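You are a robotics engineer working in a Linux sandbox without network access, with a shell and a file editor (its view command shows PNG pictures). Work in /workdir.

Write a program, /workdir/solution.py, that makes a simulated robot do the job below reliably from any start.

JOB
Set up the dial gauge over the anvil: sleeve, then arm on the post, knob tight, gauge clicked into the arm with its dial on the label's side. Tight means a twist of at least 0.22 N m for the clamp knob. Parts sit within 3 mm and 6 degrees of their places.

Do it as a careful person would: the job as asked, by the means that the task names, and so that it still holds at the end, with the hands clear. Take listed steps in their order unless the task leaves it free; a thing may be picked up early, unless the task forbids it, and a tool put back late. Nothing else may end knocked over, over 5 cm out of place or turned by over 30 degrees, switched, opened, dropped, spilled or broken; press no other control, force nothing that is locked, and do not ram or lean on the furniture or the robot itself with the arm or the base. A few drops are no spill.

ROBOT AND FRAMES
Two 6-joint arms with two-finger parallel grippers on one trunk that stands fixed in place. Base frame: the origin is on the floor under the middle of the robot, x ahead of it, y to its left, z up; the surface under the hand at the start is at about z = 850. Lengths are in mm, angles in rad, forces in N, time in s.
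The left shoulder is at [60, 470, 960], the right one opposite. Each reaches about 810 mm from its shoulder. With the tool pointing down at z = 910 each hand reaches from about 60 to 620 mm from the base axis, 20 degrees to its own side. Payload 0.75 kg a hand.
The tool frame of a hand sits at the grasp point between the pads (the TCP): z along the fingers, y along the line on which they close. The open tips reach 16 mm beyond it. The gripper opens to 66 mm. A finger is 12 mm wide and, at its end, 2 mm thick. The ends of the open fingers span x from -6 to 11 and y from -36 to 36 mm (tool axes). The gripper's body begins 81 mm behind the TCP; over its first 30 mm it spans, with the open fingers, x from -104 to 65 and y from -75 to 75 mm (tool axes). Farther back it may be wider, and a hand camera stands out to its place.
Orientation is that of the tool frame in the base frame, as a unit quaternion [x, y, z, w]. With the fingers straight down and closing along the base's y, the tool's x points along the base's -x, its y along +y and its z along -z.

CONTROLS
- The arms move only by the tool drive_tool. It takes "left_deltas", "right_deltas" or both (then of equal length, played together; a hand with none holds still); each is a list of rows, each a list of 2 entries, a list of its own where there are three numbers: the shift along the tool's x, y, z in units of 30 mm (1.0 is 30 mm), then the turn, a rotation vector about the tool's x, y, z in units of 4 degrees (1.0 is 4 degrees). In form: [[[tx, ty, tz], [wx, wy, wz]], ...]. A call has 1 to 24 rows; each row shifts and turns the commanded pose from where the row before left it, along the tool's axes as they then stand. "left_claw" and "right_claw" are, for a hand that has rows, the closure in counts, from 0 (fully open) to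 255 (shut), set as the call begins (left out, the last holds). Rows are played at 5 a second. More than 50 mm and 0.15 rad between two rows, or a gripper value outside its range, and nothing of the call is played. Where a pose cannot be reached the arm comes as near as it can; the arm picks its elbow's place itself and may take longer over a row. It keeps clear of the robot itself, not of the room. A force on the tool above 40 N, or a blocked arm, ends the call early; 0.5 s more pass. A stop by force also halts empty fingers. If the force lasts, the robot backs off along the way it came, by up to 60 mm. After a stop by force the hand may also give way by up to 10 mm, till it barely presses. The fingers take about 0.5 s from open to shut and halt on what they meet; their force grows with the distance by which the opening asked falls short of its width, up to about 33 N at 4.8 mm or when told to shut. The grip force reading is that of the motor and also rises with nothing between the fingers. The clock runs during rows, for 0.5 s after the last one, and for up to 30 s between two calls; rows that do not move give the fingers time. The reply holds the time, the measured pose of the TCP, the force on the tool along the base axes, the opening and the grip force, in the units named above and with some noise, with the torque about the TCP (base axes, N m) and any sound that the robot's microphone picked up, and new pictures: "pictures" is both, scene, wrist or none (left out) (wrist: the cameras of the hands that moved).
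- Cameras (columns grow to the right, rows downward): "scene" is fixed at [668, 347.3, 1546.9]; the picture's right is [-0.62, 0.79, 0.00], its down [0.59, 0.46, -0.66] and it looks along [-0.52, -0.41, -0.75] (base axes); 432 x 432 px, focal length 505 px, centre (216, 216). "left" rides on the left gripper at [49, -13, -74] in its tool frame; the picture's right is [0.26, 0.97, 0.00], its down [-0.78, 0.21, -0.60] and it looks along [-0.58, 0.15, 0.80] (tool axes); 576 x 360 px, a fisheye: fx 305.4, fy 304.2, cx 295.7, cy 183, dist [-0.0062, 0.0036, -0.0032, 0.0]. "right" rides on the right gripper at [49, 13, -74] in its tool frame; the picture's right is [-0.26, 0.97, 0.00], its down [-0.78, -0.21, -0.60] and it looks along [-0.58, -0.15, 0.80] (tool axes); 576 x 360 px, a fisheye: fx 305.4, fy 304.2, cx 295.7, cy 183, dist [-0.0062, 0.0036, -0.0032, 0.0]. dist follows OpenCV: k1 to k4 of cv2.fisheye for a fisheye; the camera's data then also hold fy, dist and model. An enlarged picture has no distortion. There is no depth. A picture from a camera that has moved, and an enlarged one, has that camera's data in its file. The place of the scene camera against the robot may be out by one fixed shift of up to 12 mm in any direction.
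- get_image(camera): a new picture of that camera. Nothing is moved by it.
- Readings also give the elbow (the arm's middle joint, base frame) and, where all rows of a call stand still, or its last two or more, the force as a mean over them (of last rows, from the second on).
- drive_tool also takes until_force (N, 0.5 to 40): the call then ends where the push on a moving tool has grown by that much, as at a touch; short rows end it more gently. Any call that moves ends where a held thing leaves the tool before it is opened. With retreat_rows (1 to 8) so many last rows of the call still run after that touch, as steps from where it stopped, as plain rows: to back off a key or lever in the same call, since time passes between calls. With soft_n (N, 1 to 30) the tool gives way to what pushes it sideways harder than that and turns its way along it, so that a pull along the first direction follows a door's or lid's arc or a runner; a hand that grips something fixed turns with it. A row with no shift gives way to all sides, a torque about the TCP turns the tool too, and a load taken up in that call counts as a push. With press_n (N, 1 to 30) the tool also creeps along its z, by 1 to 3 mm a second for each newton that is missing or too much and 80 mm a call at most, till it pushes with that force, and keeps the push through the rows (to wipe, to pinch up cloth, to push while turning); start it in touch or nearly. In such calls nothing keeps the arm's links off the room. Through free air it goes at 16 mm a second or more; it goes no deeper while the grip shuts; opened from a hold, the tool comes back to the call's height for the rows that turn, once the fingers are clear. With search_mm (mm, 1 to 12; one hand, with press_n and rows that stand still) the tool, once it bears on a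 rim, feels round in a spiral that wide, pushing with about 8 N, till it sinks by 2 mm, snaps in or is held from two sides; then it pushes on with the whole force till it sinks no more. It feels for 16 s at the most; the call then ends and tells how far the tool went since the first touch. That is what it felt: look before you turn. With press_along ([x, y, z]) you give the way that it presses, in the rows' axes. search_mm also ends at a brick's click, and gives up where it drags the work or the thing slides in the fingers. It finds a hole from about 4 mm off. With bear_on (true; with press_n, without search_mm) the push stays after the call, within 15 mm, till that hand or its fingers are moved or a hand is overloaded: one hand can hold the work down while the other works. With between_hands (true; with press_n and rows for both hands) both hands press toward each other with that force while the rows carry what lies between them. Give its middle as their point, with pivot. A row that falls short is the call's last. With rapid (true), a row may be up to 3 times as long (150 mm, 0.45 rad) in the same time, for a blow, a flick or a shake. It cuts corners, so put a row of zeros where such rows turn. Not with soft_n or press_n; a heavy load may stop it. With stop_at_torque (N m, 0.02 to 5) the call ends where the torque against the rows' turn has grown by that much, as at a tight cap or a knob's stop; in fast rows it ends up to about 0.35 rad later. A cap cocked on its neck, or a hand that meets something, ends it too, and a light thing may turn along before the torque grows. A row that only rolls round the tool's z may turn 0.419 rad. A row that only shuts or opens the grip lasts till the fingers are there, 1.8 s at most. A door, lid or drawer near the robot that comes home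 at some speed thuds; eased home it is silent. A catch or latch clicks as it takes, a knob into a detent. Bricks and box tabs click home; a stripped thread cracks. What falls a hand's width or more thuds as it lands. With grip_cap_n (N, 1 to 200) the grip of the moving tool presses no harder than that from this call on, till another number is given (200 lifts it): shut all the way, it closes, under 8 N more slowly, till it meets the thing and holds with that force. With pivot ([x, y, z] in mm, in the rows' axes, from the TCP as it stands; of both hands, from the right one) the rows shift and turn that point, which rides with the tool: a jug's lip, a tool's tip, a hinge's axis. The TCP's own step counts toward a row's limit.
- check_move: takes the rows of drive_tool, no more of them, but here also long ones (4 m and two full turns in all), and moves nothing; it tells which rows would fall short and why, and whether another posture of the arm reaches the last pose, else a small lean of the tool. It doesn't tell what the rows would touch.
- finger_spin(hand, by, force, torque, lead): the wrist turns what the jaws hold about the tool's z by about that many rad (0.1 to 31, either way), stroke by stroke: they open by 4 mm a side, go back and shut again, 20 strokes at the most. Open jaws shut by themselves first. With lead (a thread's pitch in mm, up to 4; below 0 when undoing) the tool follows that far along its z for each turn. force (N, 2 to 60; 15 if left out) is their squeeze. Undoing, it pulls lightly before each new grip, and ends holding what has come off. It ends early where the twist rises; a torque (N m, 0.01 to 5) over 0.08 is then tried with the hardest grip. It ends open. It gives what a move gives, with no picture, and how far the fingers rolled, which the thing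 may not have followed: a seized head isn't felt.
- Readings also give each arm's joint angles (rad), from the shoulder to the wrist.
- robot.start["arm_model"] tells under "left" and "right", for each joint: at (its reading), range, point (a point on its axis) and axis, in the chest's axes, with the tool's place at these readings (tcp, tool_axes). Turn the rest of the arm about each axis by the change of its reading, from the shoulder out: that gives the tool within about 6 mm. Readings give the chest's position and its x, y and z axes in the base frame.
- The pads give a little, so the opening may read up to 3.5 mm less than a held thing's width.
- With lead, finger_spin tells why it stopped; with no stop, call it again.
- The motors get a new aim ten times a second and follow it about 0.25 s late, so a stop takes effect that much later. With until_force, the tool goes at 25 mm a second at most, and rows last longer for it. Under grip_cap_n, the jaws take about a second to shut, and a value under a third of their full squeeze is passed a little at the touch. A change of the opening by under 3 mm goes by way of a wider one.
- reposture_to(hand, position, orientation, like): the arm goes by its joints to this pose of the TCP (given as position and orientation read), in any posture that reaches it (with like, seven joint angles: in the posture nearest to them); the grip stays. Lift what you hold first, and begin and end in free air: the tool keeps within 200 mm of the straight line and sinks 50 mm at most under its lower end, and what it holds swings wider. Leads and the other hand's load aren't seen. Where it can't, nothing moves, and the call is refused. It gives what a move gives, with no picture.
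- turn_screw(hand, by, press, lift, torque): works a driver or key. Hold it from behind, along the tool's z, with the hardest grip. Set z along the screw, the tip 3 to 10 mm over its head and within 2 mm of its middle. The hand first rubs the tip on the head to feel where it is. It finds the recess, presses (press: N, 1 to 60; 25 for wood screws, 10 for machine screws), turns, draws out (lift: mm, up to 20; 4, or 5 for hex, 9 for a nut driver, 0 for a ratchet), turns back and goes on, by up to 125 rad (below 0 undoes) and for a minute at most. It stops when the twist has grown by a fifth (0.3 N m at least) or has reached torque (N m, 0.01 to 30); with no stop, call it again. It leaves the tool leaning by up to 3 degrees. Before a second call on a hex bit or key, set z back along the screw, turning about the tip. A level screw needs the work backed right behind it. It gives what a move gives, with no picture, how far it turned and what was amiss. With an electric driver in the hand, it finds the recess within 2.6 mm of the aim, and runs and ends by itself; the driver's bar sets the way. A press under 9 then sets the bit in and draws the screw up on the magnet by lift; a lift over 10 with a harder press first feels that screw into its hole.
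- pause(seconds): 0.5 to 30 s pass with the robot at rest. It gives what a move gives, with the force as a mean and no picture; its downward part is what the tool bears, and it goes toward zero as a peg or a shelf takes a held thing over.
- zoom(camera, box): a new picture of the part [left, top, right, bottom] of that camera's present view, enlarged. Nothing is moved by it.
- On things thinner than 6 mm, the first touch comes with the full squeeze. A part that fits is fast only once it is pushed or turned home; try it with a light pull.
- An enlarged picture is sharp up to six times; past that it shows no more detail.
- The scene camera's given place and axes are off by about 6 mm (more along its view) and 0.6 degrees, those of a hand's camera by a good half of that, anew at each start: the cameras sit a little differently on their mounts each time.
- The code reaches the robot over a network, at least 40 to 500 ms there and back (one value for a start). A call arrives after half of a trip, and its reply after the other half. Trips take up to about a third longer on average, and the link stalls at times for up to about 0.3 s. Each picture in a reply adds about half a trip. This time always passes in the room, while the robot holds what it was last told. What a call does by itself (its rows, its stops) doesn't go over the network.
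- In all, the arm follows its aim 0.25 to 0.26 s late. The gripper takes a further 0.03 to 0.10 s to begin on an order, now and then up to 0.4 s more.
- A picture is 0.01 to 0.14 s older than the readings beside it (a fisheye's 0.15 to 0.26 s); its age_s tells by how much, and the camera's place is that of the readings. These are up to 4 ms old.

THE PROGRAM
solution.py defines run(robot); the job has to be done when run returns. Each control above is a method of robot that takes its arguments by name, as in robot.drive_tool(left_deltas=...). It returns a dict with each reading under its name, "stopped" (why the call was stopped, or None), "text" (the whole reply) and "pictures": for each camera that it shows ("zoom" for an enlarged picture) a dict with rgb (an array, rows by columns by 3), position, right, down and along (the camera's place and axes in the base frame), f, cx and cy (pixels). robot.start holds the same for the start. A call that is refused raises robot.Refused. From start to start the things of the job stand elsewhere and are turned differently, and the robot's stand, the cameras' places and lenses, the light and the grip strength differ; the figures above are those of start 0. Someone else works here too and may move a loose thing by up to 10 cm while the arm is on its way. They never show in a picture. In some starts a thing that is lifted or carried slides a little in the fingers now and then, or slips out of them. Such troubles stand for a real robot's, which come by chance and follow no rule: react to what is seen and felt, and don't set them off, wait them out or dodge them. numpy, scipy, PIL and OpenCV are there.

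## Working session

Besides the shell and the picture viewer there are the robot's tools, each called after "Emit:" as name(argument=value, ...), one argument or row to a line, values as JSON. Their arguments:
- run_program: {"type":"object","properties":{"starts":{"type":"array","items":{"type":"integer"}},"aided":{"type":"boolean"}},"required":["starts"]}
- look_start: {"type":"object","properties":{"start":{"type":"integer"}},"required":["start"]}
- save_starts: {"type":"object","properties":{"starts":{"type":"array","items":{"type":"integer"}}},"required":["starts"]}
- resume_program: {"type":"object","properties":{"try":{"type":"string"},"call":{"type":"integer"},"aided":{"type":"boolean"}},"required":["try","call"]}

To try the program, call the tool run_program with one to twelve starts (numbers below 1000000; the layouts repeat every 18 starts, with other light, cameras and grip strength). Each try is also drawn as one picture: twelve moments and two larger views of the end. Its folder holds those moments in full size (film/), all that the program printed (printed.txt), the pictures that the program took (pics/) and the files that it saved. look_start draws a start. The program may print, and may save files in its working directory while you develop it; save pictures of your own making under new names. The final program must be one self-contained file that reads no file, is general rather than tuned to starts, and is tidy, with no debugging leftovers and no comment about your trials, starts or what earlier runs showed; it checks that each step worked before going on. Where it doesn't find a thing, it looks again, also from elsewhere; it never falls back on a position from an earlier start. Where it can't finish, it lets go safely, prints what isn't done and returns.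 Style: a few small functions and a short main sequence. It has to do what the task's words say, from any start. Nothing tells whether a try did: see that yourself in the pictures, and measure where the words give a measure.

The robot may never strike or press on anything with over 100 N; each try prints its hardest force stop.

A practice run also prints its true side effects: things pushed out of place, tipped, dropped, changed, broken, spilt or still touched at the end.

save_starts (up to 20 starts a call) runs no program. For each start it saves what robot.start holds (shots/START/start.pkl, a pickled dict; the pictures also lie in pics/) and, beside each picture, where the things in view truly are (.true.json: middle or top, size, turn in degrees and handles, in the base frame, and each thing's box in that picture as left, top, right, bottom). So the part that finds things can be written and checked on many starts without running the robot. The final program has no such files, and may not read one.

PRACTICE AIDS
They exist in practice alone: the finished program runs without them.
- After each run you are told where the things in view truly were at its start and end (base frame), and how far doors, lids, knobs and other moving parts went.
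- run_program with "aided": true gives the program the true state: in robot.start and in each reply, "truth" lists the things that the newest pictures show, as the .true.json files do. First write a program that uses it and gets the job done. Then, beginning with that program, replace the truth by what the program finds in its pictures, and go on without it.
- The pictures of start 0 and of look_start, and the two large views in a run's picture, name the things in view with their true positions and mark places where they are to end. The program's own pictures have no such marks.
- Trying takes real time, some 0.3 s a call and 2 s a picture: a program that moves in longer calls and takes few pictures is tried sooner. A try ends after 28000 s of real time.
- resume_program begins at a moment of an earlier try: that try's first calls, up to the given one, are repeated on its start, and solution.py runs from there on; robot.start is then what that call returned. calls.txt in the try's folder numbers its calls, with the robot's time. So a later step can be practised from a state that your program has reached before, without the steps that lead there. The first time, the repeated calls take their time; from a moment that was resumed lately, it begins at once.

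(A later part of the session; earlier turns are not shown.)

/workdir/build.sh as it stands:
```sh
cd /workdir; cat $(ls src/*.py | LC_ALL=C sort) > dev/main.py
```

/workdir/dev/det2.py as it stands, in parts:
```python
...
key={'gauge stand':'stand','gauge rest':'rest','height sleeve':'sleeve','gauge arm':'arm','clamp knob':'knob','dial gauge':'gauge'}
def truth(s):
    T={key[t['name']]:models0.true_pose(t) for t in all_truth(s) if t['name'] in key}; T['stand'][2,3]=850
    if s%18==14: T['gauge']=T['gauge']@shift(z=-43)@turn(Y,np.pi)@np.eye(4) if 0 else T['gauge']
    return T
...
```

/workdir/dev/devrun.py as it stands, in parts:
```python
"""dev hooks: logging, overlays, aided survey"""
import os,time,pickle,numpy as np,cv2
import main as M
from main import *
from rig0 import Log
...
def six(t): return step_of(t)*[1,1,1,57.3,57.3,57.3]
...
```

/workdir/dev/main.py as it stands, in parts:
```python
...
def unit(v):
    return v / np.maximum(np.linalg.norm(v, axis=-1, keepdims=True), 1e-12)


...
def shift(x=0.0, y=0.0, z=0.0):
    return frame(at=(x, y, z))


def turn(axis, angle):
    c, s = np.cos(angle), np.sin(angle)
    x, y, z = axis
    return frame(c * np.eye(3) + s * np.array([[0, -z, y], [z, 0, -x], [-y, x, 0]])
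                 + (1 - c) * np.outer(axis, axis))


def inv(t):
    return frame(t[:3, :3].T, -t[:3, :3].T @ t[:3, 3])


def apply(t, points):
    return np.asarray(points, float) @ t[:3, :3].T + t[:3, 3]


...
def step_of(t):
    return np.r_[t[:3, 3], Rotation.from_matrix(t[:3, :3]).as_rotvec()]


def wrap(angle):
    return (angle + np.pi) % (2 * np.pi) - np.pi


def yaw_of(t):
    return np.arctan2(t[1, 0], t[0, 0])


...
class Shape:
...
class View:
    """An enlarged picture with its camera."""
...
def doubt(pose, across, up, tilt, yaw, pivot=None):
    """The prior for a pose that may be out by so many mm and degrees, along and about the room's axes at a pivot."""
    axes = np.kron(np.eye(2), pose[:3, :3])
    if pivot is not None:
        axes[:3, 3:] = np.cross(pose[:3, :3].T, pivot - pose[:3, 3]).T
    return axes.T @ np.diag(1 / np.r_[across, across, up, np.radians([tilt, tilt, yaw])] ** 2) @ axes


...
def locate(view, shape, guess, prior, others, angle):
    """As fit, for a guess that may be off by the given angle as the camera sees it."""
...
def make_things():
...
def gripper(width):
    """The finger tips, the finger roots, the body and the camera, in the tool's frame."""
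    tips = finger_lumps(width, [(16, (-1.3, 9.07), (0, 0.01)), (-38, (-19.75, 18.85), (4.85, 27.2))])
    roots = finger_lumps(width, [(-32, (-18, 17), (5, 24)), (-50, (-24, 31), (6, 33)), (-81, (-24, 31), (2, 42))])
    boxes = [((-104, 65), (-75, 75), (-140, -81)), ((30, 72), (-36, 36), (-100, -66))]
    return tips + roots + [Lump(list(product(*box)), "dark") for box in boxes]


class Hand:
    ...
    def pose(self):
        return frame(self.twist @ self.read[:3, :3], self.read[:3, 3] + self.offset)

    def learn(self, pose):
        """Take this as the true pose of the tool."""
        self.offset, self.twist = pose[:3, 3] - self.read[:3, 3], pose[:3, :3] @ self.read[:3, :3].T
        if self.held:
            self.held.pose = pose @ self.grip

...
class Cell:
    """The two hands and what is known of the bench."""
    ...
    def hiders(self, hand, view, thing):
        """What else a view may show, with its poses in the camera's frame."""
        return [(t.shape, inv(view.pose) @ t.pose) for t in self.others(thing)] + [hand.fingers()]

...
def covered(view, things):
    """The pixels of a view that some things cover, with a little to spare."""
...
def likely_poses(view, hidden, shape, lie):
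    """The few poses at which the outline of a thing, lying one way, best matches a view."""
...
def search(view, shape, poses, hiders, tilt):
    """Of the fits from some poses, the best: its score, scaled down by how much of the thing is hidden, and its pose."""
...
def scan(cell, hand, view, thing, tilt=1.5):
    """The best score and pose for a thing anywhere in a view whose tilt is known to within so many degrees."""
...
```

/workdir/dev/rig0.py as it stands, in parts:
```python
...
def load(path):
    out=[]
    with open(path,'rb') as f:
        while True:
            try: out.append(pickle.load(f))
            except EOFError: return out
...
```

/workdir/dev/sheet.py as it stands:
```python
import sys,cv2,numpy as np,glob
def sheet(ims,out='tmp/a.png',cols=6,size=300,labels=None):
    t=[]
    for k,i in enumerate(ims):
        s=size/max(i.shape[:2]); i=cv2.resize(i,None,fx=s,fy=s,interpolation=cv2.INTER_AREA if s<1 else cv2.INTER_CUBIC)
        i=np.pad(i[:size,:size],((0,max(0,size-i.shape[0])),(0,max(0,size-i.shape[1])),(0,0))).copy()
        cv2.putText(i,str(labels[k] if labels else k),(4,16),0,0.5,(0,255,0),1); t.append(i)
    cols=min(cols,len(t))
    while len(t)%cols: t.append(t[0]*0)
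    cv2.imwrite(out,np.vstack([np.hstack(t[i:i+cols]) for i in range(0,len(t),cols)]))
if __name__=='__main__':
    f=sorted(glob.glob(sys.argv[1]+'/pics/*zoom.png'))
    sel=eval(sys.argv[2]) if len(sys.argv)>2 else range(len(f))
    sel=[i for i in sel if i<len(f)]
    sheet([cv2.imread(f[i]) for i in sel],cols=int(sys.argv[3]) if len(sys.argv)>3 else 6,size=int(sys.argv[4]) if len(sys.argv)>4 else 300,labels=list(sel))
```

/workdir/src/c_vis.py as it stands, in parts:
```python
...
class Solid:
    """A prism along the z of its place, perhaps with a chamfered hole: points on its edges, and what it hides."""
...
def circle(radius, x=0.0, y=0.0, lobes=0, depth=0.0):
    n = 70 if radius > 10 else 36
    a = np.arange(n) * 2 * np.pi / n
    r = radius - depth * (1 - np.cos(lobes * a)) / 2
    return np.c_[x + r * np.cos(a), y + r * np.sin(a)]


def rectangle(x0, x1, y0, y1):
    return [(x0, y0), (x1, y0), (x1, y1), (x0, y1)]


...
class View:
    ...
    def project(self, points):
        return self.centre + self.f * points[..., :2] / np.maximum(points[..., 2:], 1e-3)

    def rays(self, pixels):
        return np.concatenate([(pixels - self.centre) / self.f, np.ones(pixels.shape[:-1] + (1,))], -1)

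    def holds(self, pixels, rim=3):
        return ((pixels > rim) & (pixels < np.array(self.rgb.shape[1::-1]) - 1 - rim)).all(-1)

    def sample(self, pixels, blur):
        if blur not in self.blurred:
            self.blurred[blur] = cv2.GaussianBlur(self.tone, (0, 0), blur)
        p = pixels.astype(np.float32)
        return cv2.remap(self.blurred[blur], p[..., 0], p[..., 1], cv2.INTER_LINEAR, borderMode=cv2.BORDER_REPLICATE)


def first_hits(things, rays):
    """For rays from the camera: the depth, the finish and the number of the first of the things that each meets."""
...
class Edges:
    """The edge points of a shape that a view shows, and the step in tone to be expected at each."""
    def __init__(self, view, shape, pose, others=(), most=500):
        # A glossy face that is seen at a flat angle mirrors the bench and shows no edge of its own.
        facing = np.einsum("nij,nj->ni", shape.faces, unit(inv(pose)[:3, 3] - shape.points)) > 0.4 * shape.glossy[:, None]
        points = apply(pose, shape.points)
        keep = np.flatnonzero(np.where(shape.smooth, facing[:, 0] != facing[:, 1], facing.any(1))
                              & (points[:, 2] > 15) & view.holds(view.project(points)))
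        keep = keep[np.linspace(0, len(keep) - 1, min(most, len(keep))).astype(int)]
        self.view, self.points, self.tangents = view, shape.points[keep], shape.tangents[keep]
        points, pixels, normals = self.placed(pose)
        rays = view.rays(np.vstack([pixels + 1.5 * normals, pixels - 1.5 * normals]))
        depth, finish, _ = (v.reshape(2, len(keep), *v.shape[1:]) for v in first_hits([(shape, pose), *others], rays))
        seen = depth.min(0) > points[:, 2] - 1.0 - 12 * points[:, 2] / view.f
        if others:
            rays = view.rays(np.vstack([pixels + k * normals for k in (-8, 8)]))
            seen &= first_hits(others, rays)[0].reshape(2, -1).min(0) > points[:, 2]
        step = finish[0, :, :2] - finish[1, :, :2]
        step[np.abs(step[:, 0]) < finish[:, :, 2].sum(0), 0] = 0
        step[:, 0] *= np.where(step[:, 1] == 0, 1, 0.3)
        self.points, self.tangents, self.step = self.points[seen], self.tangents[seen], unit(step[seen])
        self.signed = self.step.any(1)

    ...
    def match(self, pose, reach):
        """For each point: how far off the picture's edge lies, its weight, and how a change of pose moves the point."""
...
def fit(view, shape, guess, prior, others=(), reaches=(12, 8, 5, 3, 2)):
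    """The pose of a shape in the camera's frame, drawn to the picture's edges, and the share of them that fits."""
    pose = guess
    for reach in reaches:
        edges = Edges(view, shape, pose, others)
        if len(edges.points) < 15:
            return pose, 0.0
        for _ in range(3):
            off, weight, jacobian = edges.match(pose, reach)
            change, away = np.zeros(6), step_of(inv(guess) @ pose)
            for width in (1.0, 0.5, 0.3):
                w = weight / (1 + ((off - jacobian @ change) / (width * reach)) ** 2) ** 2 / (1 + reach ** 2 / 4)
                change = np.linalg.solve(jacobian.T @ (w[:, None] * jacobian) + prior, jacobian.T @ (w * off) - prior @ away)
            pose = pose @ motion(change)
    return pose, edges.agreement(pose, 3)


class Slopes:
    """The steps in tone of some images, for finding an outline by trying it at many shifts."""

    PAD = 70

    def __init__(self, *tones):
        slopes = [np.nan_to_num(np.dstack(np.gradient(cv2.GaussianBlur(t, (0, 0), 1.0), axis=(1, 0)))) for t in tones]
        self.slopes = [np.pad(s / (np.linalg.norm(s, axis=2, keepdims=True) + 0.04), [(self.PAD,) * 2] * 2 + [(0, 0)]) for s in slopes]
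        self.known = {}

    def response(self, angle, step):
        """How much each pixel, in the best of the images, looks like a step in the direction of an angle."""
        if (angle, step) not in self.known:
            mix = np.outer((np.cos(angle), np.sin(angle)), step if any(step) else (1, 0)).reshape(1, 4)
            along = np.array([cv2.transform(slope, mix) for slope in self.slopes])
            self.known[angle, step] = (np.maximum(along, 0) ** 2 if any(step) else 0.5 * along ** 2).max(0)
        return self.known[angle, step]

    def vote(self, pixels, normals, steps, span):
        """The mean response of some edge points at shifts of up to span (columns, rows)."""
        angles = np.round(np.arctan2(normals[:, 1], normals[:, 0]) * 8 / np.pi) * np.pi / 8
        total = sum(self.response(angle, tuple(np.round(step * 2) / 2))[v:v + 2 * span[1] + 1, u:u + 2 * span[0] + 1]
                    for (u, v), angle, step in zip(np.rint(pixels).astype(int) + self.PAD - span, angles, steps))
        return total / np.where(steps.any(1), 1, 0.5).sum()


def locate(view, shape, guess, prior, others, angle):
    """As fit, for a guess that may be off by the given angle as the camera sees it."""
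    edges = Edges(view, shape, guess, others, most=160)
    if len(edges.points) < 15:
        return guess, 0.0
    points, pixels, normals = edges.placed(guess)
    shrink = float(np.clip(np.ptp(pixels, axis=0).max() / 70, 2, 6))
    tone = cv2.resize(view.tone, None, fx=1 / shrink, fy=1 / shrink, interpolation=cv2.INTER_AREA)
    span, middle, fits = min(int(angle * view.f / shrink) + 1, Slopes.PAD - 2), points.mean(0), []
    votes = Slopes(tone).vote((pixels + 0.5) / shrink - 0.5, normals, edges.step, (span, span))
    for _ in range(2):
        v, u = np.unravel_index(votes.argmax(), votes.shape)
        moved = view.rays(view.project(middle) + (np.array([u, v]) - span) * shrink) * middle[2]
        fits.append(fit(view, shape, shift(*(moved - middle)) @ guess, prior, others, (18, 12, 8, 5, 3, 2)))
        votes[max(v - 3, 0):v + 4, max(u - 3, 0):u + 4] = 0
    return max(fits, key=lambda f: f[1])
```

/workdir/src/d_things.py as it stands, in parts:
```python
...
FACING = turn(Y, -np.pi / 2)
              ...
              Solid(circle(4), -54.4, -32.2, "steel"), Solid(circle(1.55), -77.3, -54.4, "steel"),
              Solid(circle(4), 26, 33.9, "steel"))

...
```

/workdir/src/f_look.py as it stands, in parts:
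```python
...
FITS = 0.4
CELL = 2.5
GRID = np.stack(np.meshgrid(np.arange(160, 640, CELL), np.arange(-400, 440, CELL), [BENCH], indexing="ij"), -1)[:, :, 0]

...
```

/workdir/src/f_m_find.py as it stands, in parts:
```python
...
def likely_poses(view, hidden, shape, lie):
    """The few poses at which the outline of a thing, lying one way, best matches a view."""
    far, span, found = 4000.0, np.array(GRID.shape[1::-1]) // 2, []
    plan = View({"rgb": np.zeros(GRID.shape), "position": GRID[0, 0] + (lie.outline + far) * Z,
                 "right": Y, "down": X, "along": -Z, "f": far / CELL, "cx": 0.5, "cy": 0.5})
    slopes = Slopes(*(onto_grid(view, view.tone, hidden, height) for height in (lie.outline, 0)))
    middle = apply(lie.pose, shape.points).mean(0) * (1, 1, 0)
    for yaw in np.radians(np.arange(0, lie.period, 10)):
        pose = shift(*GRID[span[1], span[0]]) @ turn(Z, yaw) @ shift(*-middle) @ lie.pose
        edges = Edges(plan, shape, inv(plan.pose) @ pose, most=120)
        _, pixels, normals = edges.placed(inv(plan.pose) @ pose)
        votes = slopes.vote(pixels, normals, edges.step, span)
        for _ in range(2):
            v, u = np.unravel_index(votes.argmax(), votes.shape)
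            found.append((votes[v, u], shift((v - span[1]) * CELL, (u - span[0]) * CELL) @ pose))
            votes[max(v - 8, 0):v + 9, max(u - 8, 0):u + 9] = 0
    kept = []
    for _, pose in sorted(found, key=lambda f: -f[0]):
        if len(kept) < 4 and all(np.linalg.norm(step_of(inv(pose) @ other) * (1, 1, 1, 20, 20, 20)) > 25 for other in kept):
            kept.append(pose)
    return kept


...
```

View /workdir/tmp/a.png

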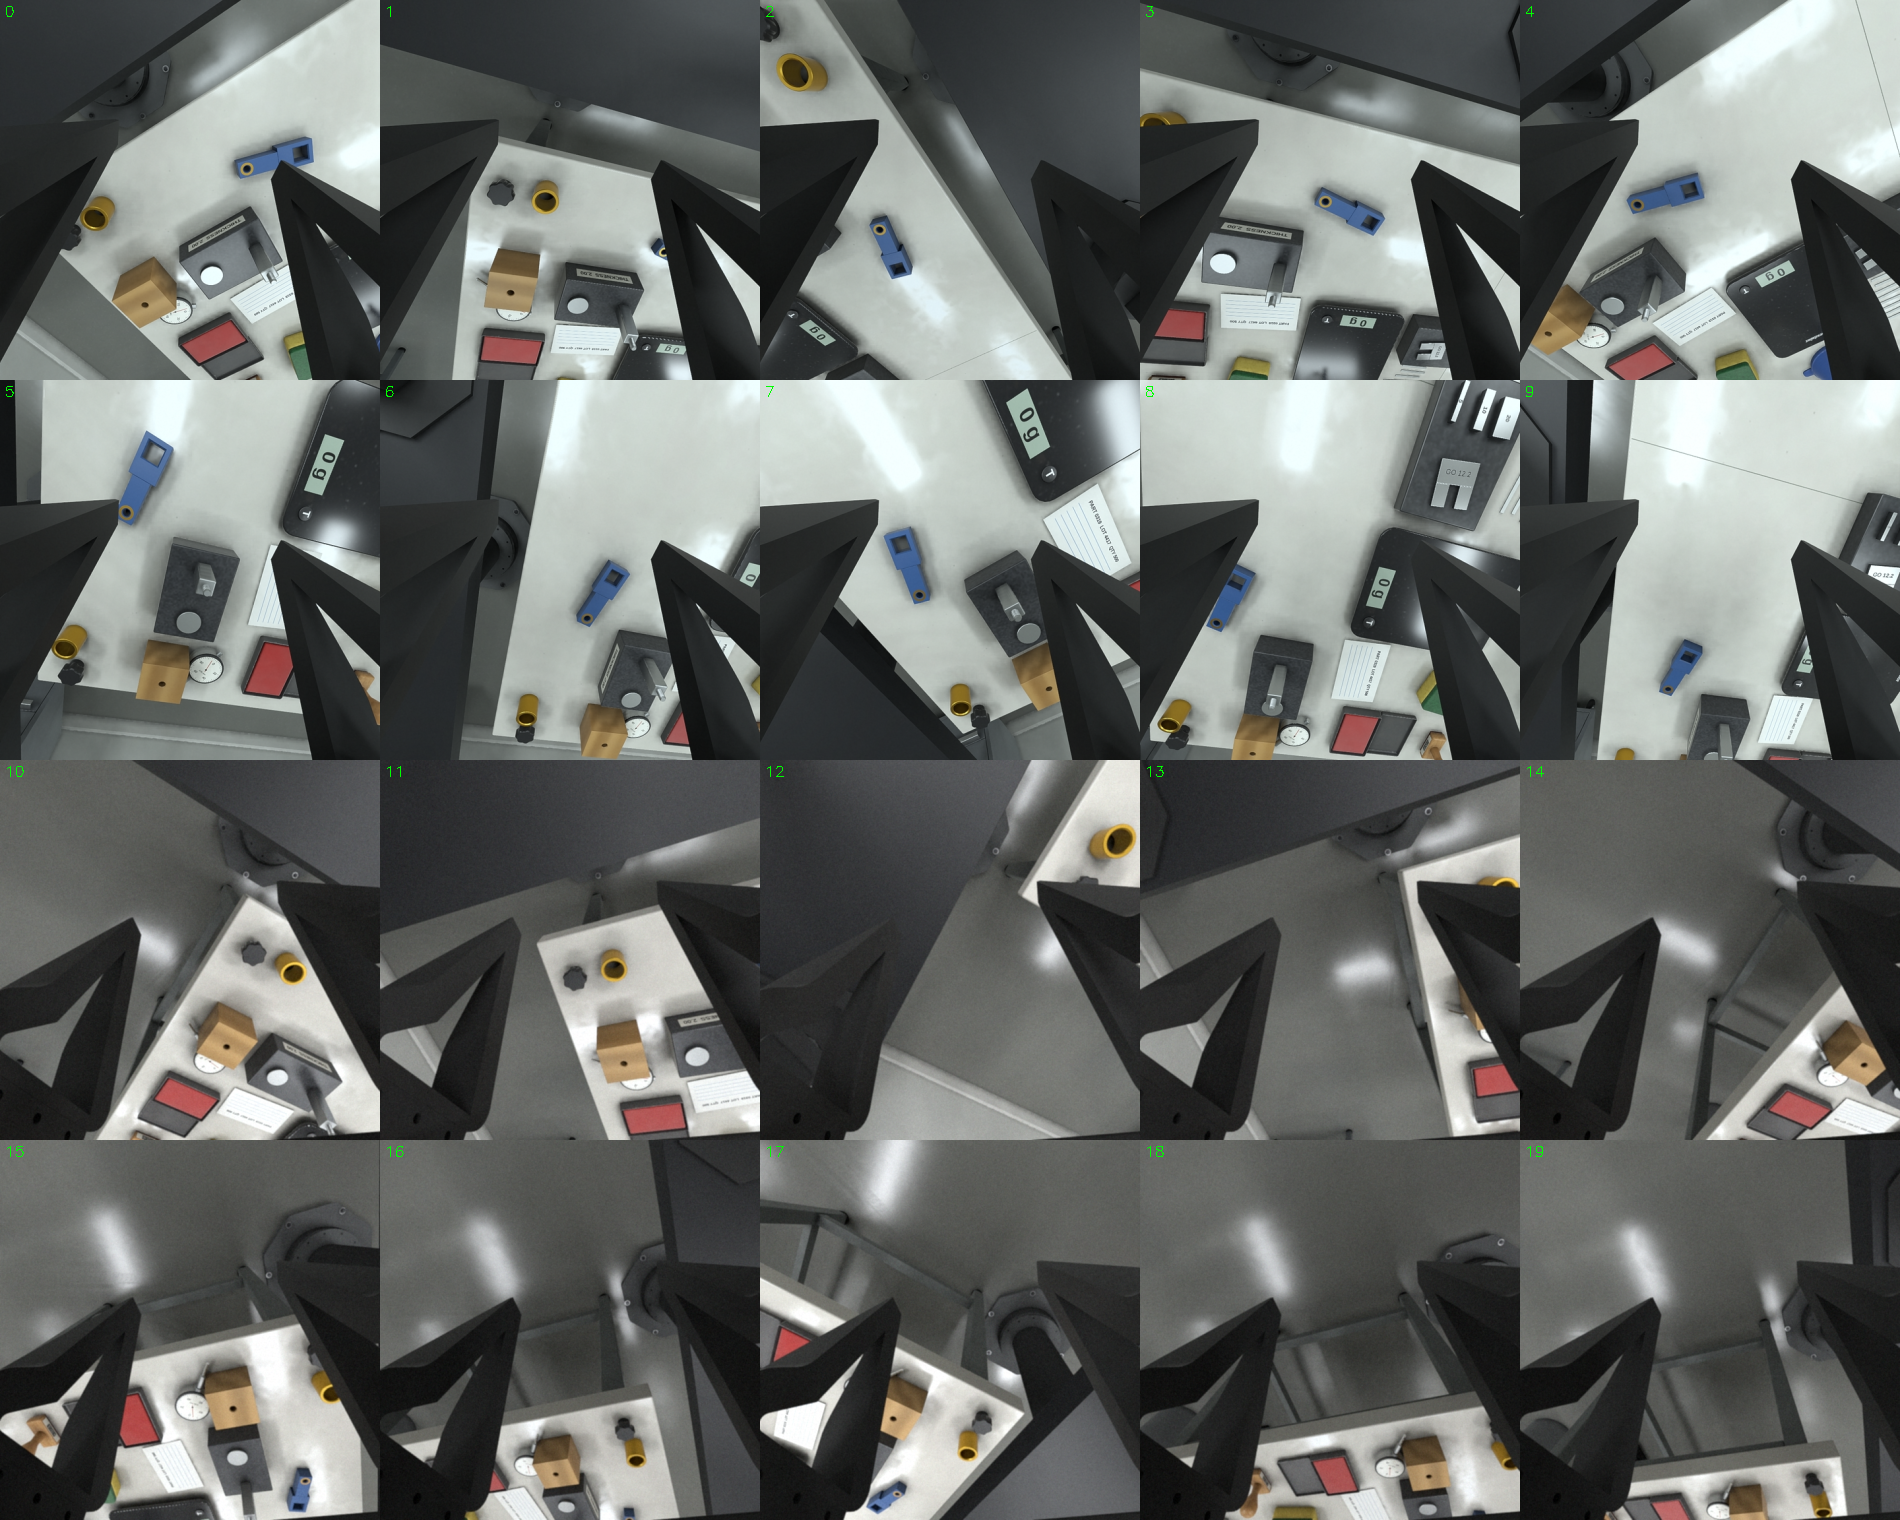

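```bash
cd /workdir && export OMP_NUM_THREADS=1 OPENBLAS_NUM_THREADS=1; python3 dev/det3.py '[(20,10),(24,5),(24,15),(18,1),(32,11),(32,5),(21,15),(20,11)]' && python3 -c "
import cv2; im=cv2.imread('/workdir/tmp/a.png'); cv2.imwrite('/workdir/tmp/a.png',cv2.resize(im,None,fx=.8,fy=.8,interpolation=cv2.INTER_AREA))"
```

```text
20 10 from truth 0.61 [ 1.0 -0.3  0.5  1.4 -1.5  1.7] cands [312, 314, 348, 292, 315, 316, 4, 352]
24 5 from truth 0.62 [ 0.8 -0.5 -0.2 -4.0  0.2  0.2] cands [311, 317, 311, 283, 321, 316, 312, 313]
24 15 from truth 0.60 [-1.2 -1.8 -2.7  2.0 -1.4  1.0] cands [229, 230, 96, 232, 234, 232, 234, 263]
18 1 from truth 0.37 [ 0.7 -0.9  1.4 -1.1 -4.3 -2.5] cands [327, 328, 276, 328, 330, 329, 320, 278]
32 11 from truth 0.65 [-4.4 -4.5 -2.5 -1.0  0.6  0.2] cands [24, 23, 69, 214, 23, 22, 24, 72]
32 5 from truth 0.72 [-0.9 -2.2  0.5 -0.7  0.9 -0.2] cands [430, 209, 435, 433, 430, 207, 431, 431]
21 15 from truth 0.69 [-0.1  0.4  0.9 -0.9 -0.3 -0.6] cands [303, 342, 340, 359, 305, 340, 362, 342]
20 11 from truth 0.49 [ 3.5  0.9  1.8  0.3 -1.4  1.0] cands [255, 306, 301, 348, 301, 300, 257, 349]
```

```bash
cd /workdir && cat > dev/det4.py <<'E'
"""cache calibrated views with the from-truth scores"""
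from det2 import *
def prep(s):
    L=load(glob.glob(f'runs/02[12]_start{s}/log.pkl')[0])
    class R: start=L[0][2]
    cell=Cell(R); T=truth(s); out=[]
    if s%18==14: T['gauge']=T['gauge']@shift(z=-43)@turn(Y,np.pi)
    Z_=[(k['camera'],r) for n,k,r in L if n=='zoom']
    for t in cell.things: t.pose=T[t.name]
    for i in [0,1,3,5,6,10,11,13,15,16]:
        h=cell.hands[Z_[i][0]=='right']; pic=Z_[i][1]['pictures']['zoom']; v=View(pic); h.read=v.pose@inv(h.given_mount); h.width=66
        if h.mount is h.given_mount:
            g=inv(h.given_mount); p,sc=locate(v,Shape(*gripper(66)[:2]),g,doubt(h.pose,3,3,.3,.3),[(Shape(*gripper(66)[2:4]),g)],.1); h.mount=inv(p)
        raw=h.read@h.mount; v.pose=h.pose@h.mount; S=cell.stand
        p,a=locate(v,S.shape,inv(v.pose)@S.pose,doubt(S.pose,10,10,5,5,h.pose[:3,3]),cell.hiders(h,v,S),.15)
        if a<.55: continue
        h.learn(S.pose@inv(v.pose@p)@h.pose); v.pose=h.pose@h.mount
        sc={t.name:search(v,t.shape,[t.pose],cell.hiders(h,v,t),1.5 if s%18 or t.name!='gauge' else 5) for t in cell.things}
        out.append(dict(s=s,i=i,pic=pic,pose=v.pose,raw=raw,mount=h.mount,T=T,sc=sc))
    return out
if __name__=='__main__':
    import multiprocessing as mp
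    cv2.setNumThreads(1)
    with mp.Pool(2) as p: D=sum(p.map(prep,[18,19,20,21,22,23,24,25,26,27,30,32,34,35]),[])
    pickle.dump(D,open('tmp/views.pkl','wb'))
    for n in key.values(): print(n,np.histogram([d['sc'][n][0] for d in D],[0,.3,.45,.5,.55,.6,.7,1.1])[0])
E
cat > dev/det5.py <<'E'
"""rank of the true spot among the candidates"""
from det2 import *
import main as M
D=pickle.load(open('tmp/views.pkl','rb')); things={t.name:t for t in make_things()}
def rank(k,n):
    d=D[k]; v=View(d['pic']); v.pose=d['raw'] if n=='stand' else d['pose']; t=things[n]
    H=[(Shape(*gripper(66)[:4]),inv(d['mount']))]+[(things[m].shape,inv(v.pose)@d['T'][m]) for m in ('stand',) if n!='stand']
    true=v.pose@inv(d['pose'])@d['sc'][n][1]; lie=t.lies[int(n=='gauge' and true[2,0]>0)]
    c=likely_poses(v,covered(v,H),t.shape,lie)
    for r,p in enumerate(c):
        if np.linalg.norm((p-true)[:2,3])<(25 if n=='stand' else 9) and (n!='arm' or abs(wrap(yaw_of(p)-yaw_of(true)))<.3): return r
    return 9
if __name__=='__main__':
    import multiprocessing as mp
    cv2.setNumThreads(1)
    for n in sys.argv[1:]:
        ks=[k for k,d in enumerate(D) if d['sc'][n][0]>.5 and not(n=='gauge' and d['s']==34)][::1 if n=='gauge' else 2]; t0=time.time()
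        with mp.Pool(2) as p: r=p.starmap(rank,[(k,n) for k in ks])
        print(n,np.bincount(r,minlength=10),[(D[k]['s'],D[k]['i']) for k,x in zip(ks,r) if x==9][:8],f'{(time.time()-t0)/len(ks)*2:.1f}s')
E
export OMP_NUM_THREADS=1 OPENBLAS_NUM_THREADS=1; python3 dev/det4.py; python3 dev/det5.py stand rest sleeve arm knob gauge
```

```text
stand [ 1  4  5  3  7 16 89]
rest [26 13  6  7  8 19 46]
sleeve [33  3  2  2  1 11 73]
arm [20 12  6  7 12 34 34]
knob [33  3  2  2  6 10 69]
gauge [31 12  9 11 12 34 16]
stand [35  7  3  2  0  0  0  0  0 11] [(19, 10), (19, 16), (22, 1), (22, 13), (22, 16), (23, 16), (26, 13), (26, 16)] 0.3s
rest [27  1  1  2  0  0  0  0  0  9] [(21, 0), (21, 10), (22, 11), (23, 0), (24, 16), (26, 5), (26, 11), (35, 0)] 0.1s
sleeve [37  0  0  0  0  0  0  0  0  7] [(18, 1), (18, 10), (20, 5), (21, 16), (25, 1), (30, 10), (30, 13)] 0.1s
arm [27  2  3  0  0  0  0  0  0 12] [(19, 1), (20, 5), (20, 10), (20, 15), (21, 15), (23, 5), (23, 10), (23, 15)] 0.3s
knob [37  0  0  0  0  0  0  0  0  7] [(20, 13), (21, 1), (22, 1), (23, 15), (25, 11), (26, 0), (30, 11)] 0.1s
gauge [ 7  3  6  4  0  0  0  0  0 51] [(18, 5), (19, 0), (19, 1), (19, 5), (19, 6), (19, 10), (19, 11), (19, 15)] 0.3s
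```

View /workdir/tmp/a.png

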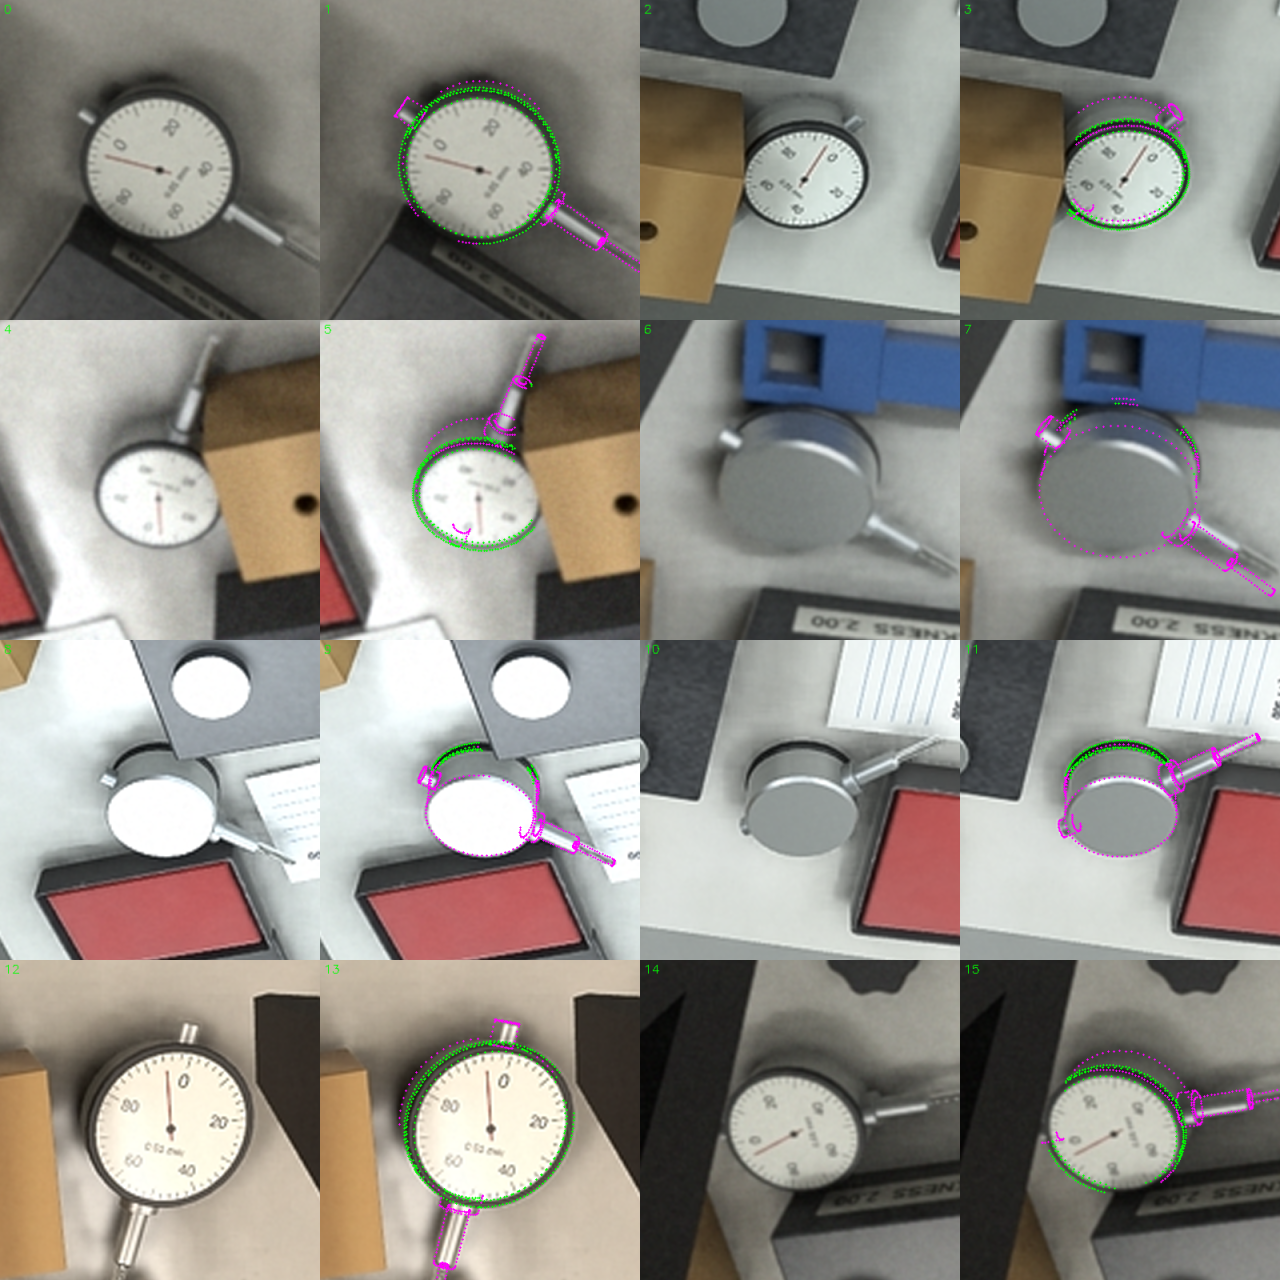

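```bash
cd /workdir && python3 - <<'E'
p='src/c_vis.py'; s=open(p).read()
s=s.replace('''        seen = depth.min(0) > points[:, 2] - 1.0 - 12 * points[:, 2] / view.f
''','''        before = (points[:, 2] - 1.0 - depth) * view.f / points[:, 2]
        seen = (before.max(0) < 12) & (before.min(0) < 1.5)
''')
s=s.replace('''            mix = np.outer((np.cos(angle), np.sin(angle)), step if any(step) else (1, 0)).reshape(1, 4)
            along = np.array([cv2.transform(slope, mix) for slope in self.slopes])
            self.known[angle, step] = (np.maximum(along, 0) ** 2 if any(step) else 0.5 * along ** 2).max(0)
''','''            mixes = np.kron(turn(Z, -angle)[:2, :2], step if any(step) else (1, 0))
            across, along = np.array([cv2.transform(slope, mixes) for slope in self.slopes]).transpose(3, 0, 1, 2)
            self.known[angle, step] = (np.maximum(across, 0) ** 2 - CEN * along ** 2 if any(step) else 0.5 * (across ** 2 - 2 * CEN * along ** 2)).max(0)
''')
s=s.replace("class Slopes:","import os\nCEN=float(os.environ.get('CEN',.5)); PL=int(os.environ.get('PL',2)); CELL=float(os.environ.get('CELL',2.5)); EPS=float(os.environ.get('EPS',.04))\nclass Slopes:").replace("+ 0.04), [(self","+ EPS), [(self")
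open(p,'w').write(s)
p='src/f_look.py'; s=open(p).read(); s=s.replace("CELL = 2.5\n",""); open(p,'w').write(s)
p='src/f_m_find.py'; s=open(p).read()
s=s.replace("for height in (lie.outline, 0)))","for height in (lie.outline, 0)[:PL]))")
s=s.replace('''            votes[max(v - 8, 0):v + 9, max(u - 8, 0):u + 9] = 0''','''            votes[max(v - 12, 0):v + 13, max(u - 12, 0):u + 13] = 0''').replace("for _ in range(2):\n            v, u","for _ in range(3):\n            v, u")
s=s.replace("np.linalg.norm(step_of(inv(pose) @ other) * (1, 1, 1, 20, 20, 20)) > 25","np.linalg.norm((pose - other)[:3, 3]) > 20").replace("len(kept) < 4","len(kept) < 6")
open(p,'w').write(s)
p='src/d_things.py'; s=open(p).read()
s=s.replace('''Solid(circle(4), 26, 33.9, "steel"))''','''Solid(circle(2.6), 26, 33.9, "steel"), Solid(rectangle(0, 19, -0.4, 0.4), 11.2, 11.3, "dark", FACING))''')
open(p,'w').write(s)
E
sh build.sh; sed -i 's/\[:8\]/[:0]/' dev/det5.py; export OMP_NUM_THREADS=1 OPENBLAS_NUM_THREADS=1; python3 dev/det4.py;  for v in "0.5 2 2.5 .04" "0.5 1 2.5 .04" "0.5 1 1.6 .04" "0.5 2 1.6 .04" "1 1 1.6 .04" "0.5 1 1.6 .015"; do set -- $v; echo $v; CEN=$1 PL=$2 CELL=$3 EPS=$4 python3 dev/det5.py stand rest sleeve arm knob gauge; done
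```

```text
stand [ 1  4  5  3  7 15 90]
rest [25 14  5  8  7 20 46]
sleeve [32  4  3  1  1  7 77]
arm [19 11  5  8  6 38 38]
knob [33  3  0  2  5  6 76]
gauge [32 10  6 17 10 28 22]
0.5 2 2.5 .04
stand [34  9  2  3  0  0  0  0  0 10] [] 0.4s
rest [26  1  3  0  0  1  0  0  0 10] [] 0.2s
sleeve [35  2  1  1  0  0  0  0  0  4] [] 0.2s
arm [26  5  2  0  0  0  0  0  0 12] [] 0.4s
knob [34  0  1  0  0  0  0  0  0 10] [] 0.1s
gauge [10  6  3  4  3  3  0  0  0 46] [] 0.4s
0.5 1 2.5 .04
stand [29 13  3  4  2  0  0  0  0  7] [] 0.3s
rest [25  5  0  2  1  0  0  0  0  8] [] 0.2s
sleeve [29  1  3  0  0  0  0  0  0 10] [] 0.1s
arm [28  7  0  1  0  0  0  0  0  9] [] 0.3s
knob [27  3  1  0  0  0  0  0  0 14] [] 0.1s
gauge [40  7 11  3  4  0  0  0  0 10] [] 0.4s
0.5 1 1.6 .04
stand [37  6  3  2  1  1  0  0  0  8] [] 0.6s
rest [27  5  1  0  0  2  0  0  0  6] [] 0.3s
sleeve [33  1  0  0  0  0  0  0  0  9] [] 0.2s
arm [39  2  0  0  1  0  0  0  0  3] [] 0.6s
knob [34  0  1  0  0  0  0  0  0 10] [] 0.2s
gauge [29 15 10  5  0  0  0  0  0 16] [] 0.6s
0.5 2 1.6 .04
stand [45  3  2  0  1  1  0  0  0  6] [] 0.8s
rest [25  4  0  1  1  1  0  0  0  9] [] 0.5s
sleeve [34  2  0  0  0  0  0  0  0  7] [] 0.3s
arm [31  7  0  0  0  1  0  0  0  6] [] 0.8s
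knob [35  2  0  0  0  0  0  0  0  8] [] 0.3s
gauge [18  9  3  8  8  2  0  0  0 27] [] 0.8s
1 1 1.6 .04
stand [29 10  1  2  3  4  0  0  0  9] [] 0.6s
rest [28  5  1  1  0  0  0  0  0  6] [] 0.3s
sleeve [34  0  0  0  0  0  0  0  0  9] [] 0.1s
arm [40  1  0  0  0  0  0  0  0  4] [] 0.6s
knob [35  0  1  0  0  0  0  0  0  9] [] 0.2s
gauge [35 12  9  5  4  1  0  0  0  9] [] 0.6s
0.5 1 1.6 .015
stand [37  8  4  2  1  0  0  0  0  6] [] 0.6s
rest [29  2  3  0  0  0  0  0  0  7] [] 0.3s
sleeve [31  1  0  0  0  0  0  0  0 11] [] 0.2s
arm [37  3  2  0  0  0  0  0  0  3] [] 0.7s
knob [34  1  1  0  0  0  0  0  0  9] [] 0.2s
gauge [33 11 11  5  3  0  0  0  0 12] [] 0.6s
```

```bash
cd /workdir && cat > dev/det6.py <<'E'
"""end-to-end scan on the cached views: right / wrong / missed"""
from det2 import *
D=pickle.load(open('tmp/views.pkl','rb'))
class R: start=pickle.load(open('/workdir/shots/0/start.pkl','rb'))
cell=Cell(R)
def test(k,n):
    d=D[k]; v=View(d['pic']); v.pose=d['raw'] if n=='stand' else d['pose']; t=getattr(cell,n); h=cell.hands[0]; h.mount=d['mount']
    before=True
    for o in cell.things:
        before&=o is not t
        o.pose=d['T'][o.name] if before else None
    true=v.pose@inv(d['pose'])@d['sc'][n][1]
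    a,P=scan(cell,h,v,t,5 if n=='stand' else 1.5)
    ok=np.linalg.norm((P-true)[:3,3])<(25 if n=='stand' else 12) and (n not in('arm','stand','gauge') or np.linalg.norm(six(inv(P)@true)[3:])<20)
    return d['s'],d['i'],round(d['sc'][n][0],2),round(a,2),ok,int(np.linalg.norm((P-true)[:3,3])),int(np.linalg.norm(six(inv(P)@true)[3:]))
if __name__=='__main__':
    import multiprocessing as mp
    cv2.setNumThreads(1)
    for n in sys.argv[1:]:
        ks=list(range(len(D)))[::2 if n=='gauge' else 3]; t0=time.time()
        with mp.Pool(2) as p: r=p.starmap(test,[(k,n) for k in ks])
        f=lambda L:[tuple(float(y) if isinstance(y,float) else y for y in x[:4]+x[5:]) for x in L]
        print(n,'visible',sum(x[2]>.55 for x in r),'found',sum(x[4] and x[3]>.52 for x in r),'missed',f([x for x in r if x[2]>.58 and not(x[4] and x[3]>.52)]),'FALSE',f([x for x in r if not x[4] and x[3]>.47]),f'{(time.time()-t0)/len(ks)*2:.1f}s')
E
export OMP_NUM_THREADS=1 OPENBLAS_NUM_THREADS=1; CEN=0.7 PL=1 CELL=1.6 python3 dev/det6.py stand rest sleeve arm knob gauge
```

```text
stand visible 37 found 29 missed [(19, 0, 0.79, 0.38, 362, 179), (20, 0, 0.78, 0.33, 366, 179), (21, 6, 0.61, 0.53, 6, 179), (22, 13, 0.6, 0.42, 179, 89), (30, 1, 0.81, 0.42, 39, 88), (35, 1, 0.69, 0.36, 40, 90)] FALSE [(21, 6, 0.61, 0.53, 6, 179)] 2.8s
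rest visible 24 found 24 missed [(21, 0, 0.59, 0.31, 101, 98)] FALSE [] 1.5s
sleeve visible 28 found 28 missed [] FALSE [] 1.0s
arm visible 24 found 23 missed [] FALSE [] 2.4s
knob visible 27 found 26 missed [] FALSE [] 1.6s
gauge visible 35 found 24 missed [(19, 11, 0.65, 0.63, 4, 132), (22, 0, 0.76, 0.68, 2, 167), (22, 5, 0.69, 0.69, 2, 179), (22, 10, 0.63, 0.57, 0, 154), (23, 11, 0.62, 0.6, 1, 65), (25, 6, 0.67, 0.69, 3, 153), (26, 15, 0.63, 0.57, 0, 148), (27, 6, 0.63, 0.56, 3, 177), (27, 16, 0.61, 0.57, 2, 150), (30, 15, 0.61, 0.59, 1, 151), (32, 0, 0.67, 0.53, 1, 127)] FALSE [(19, 11, 0.65, 0.63, 4, 132), (22, 0, 0.76, 0.68, 2, 167), (22, 5, 0.69, 0.69, 2, 179), (22, 10, 0.63, 0.57, 0, 154), (23, 11, 0.62, 0.6, 1, 65), (24, 6, 0.57, 0.54, 6, 144), (25, 6, 0.67, 0.69, 3, 153), (25, 11, 0.57, 0.57, 5, 170), (26, 15, 0.63, 0.57, 0, 148), (27, 6, 0.63, 0.56, 3, 177), (27, 11, 0.46, 0.48, 0, 157), (27, 16, 0.61, 0.57, 2, 150), (30, 15, 0.61, 0.59, 1, 151), (32, 0, 0.67, 0.53, 1, 127)] 8.5s
```

```bash
cd /workdir && cat > dev/det7.py <<'E'
from det2 import *
D=pickle.load(open('tmp/views.pkl','rb')); things={t.name:t for t in make_things()}
STEM=Shape(*GAUGE.solids[3:]); BODY=Shape(*GAUGE.solids[:3])
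AX=np.array([(0,y,z) for y in(-4,-2,0,2,4) for z in np.arange(-54,-29,2.)]+[(0,y,z) for y in(-1.5,0,1.5) for z in np.r_[-76:-54:2.,29:34:2.]]+[(-11.3,y,z) for y in (-.8,.8) for z in np.arange(2,19,1.)])
def test(k):
    d=D[k]; v=View(d['pic']); v.pose=d['pose']; true=d['sc']['gauge'][1]
    H=[(Shape(*gripper(66)[:4]),inv(d['mount']))]+[(things[m].shape,inv(v.pose)@d['T'][m]) for m in things if m!='gauge']
    p0=inv(v.pose)@true; A=np.arange(0,360,2); ev=[]; st=[]
    for a in A:
        p=p0@turn(X,np.radians(a))
        e=Edges(v,STEM,p,H+[(BODY,p)])
        if len(e.points)>2:
            off,w,_=e.match(p,3); ev.append((w*np.exp(-(off/1.5)**2)-.1).sum())
        else: ev.append(0)
        P=apply(p,AX); u=v.project(P); al=unit(v.project(P+.1*p[:3,2])-u); n=al[:,::-1]*(1,-1)
        seen=(first_hits(H+[(BODY,p)],v.rays(u))[0]>P[:,2]-.5)&v.holds(u)
        t=v.sample(u[:,None]+np.stack([n,-n,al,-al],1),.9)[...,0]; c,l=t[:,0]-t[:,1],t[:,2]-t[:,3]
        st.append((seen*(c*c-2*l*l)/(c*c+l*l+.05**2)).sum())
    f=lambda s:(int(wrap(np.radians(A[np.argmax(s)]))*57.3),round(float(max(s)),1),round(float(max(np.array(s)[np.abs(wrap(np.radians(A-A[np.argmax(s)])))>.3])),1))
    return d['s'],d['i'],f(ev),f(st)
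if __name__=='__main__':
    import multiprocessing as mp
    cv2.setNumThreads(1)
    ks=[k for k,d in enumerate(D) if d['sc']['gauge'][0]>.48 and d['s']!=34]
    with mp.Pool(2) as p: r=p.map(test,ks)
    for j in (2,3):
        print(len(r),'wrong',[x[:2]+x[j] for x in r if abs(x[j][0])>10]); print(' right peaks',np.percentile([x[j][1] for x in r if abs(x[j][0])<=10],[0,10,25,50]),'runner-up',np.percentile([x[j][2] for x in r if abs(x[j][0])<=10],[50,90,100]))
E
export OMP_NUM_THREADS=1 OPENBLAS_NUM_THREADS=1; time python3 dev/det7.py
```

```text
78 wrong [(21, 5, 40, 5.2, 0.8), (24, 0, 92, 6.2, 2.5), (24, 5, 96, 6.0, 3.7), (24, 6, 160, 2.3, 1.6), (25, 1, 174, 16.2, 13.7), (25, 11, 176, 13.6, 13.0), (26, 0, -146, 3.4, 2.4), (27, 1, 116, 7.8, 7.4), (30, 0, -16, 2.3, 2.2), (30, 11, 96, 7.3, 2.4), (32, 16, 52, 16.2, 9.5)]
 right peaks [ 7.3 12.7 16.4 22.5] runner-up [ 4.9 16.3 23.0]
78 wrong [(21, 5, -12, 18.0, -7.4), (21, 11, -18, 34.9, 23.8), (21, 16, -20, 10.8, -2.1), (23, 1, -18, 23.8, -0.4), (24, 0, 90, 10.4, 7.7), (24, 5, 88, 0.5, -6.5), (24, 6, -12, 5.2, 2.4), (26, 0, -24, 1.9, 1.2), (30, 0, -30, 12.7, 8.8), (30, 11, 92, 8.3, 7.6), (32, 16, 52, 65.8, 33.8)]
 right peaks [ 5.8 23.4 31.0 37.1] runner-up [ 2.4 24.8 40.2]
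real	1m42.767s
user	3m17.958s
sys	0m0.261s
```

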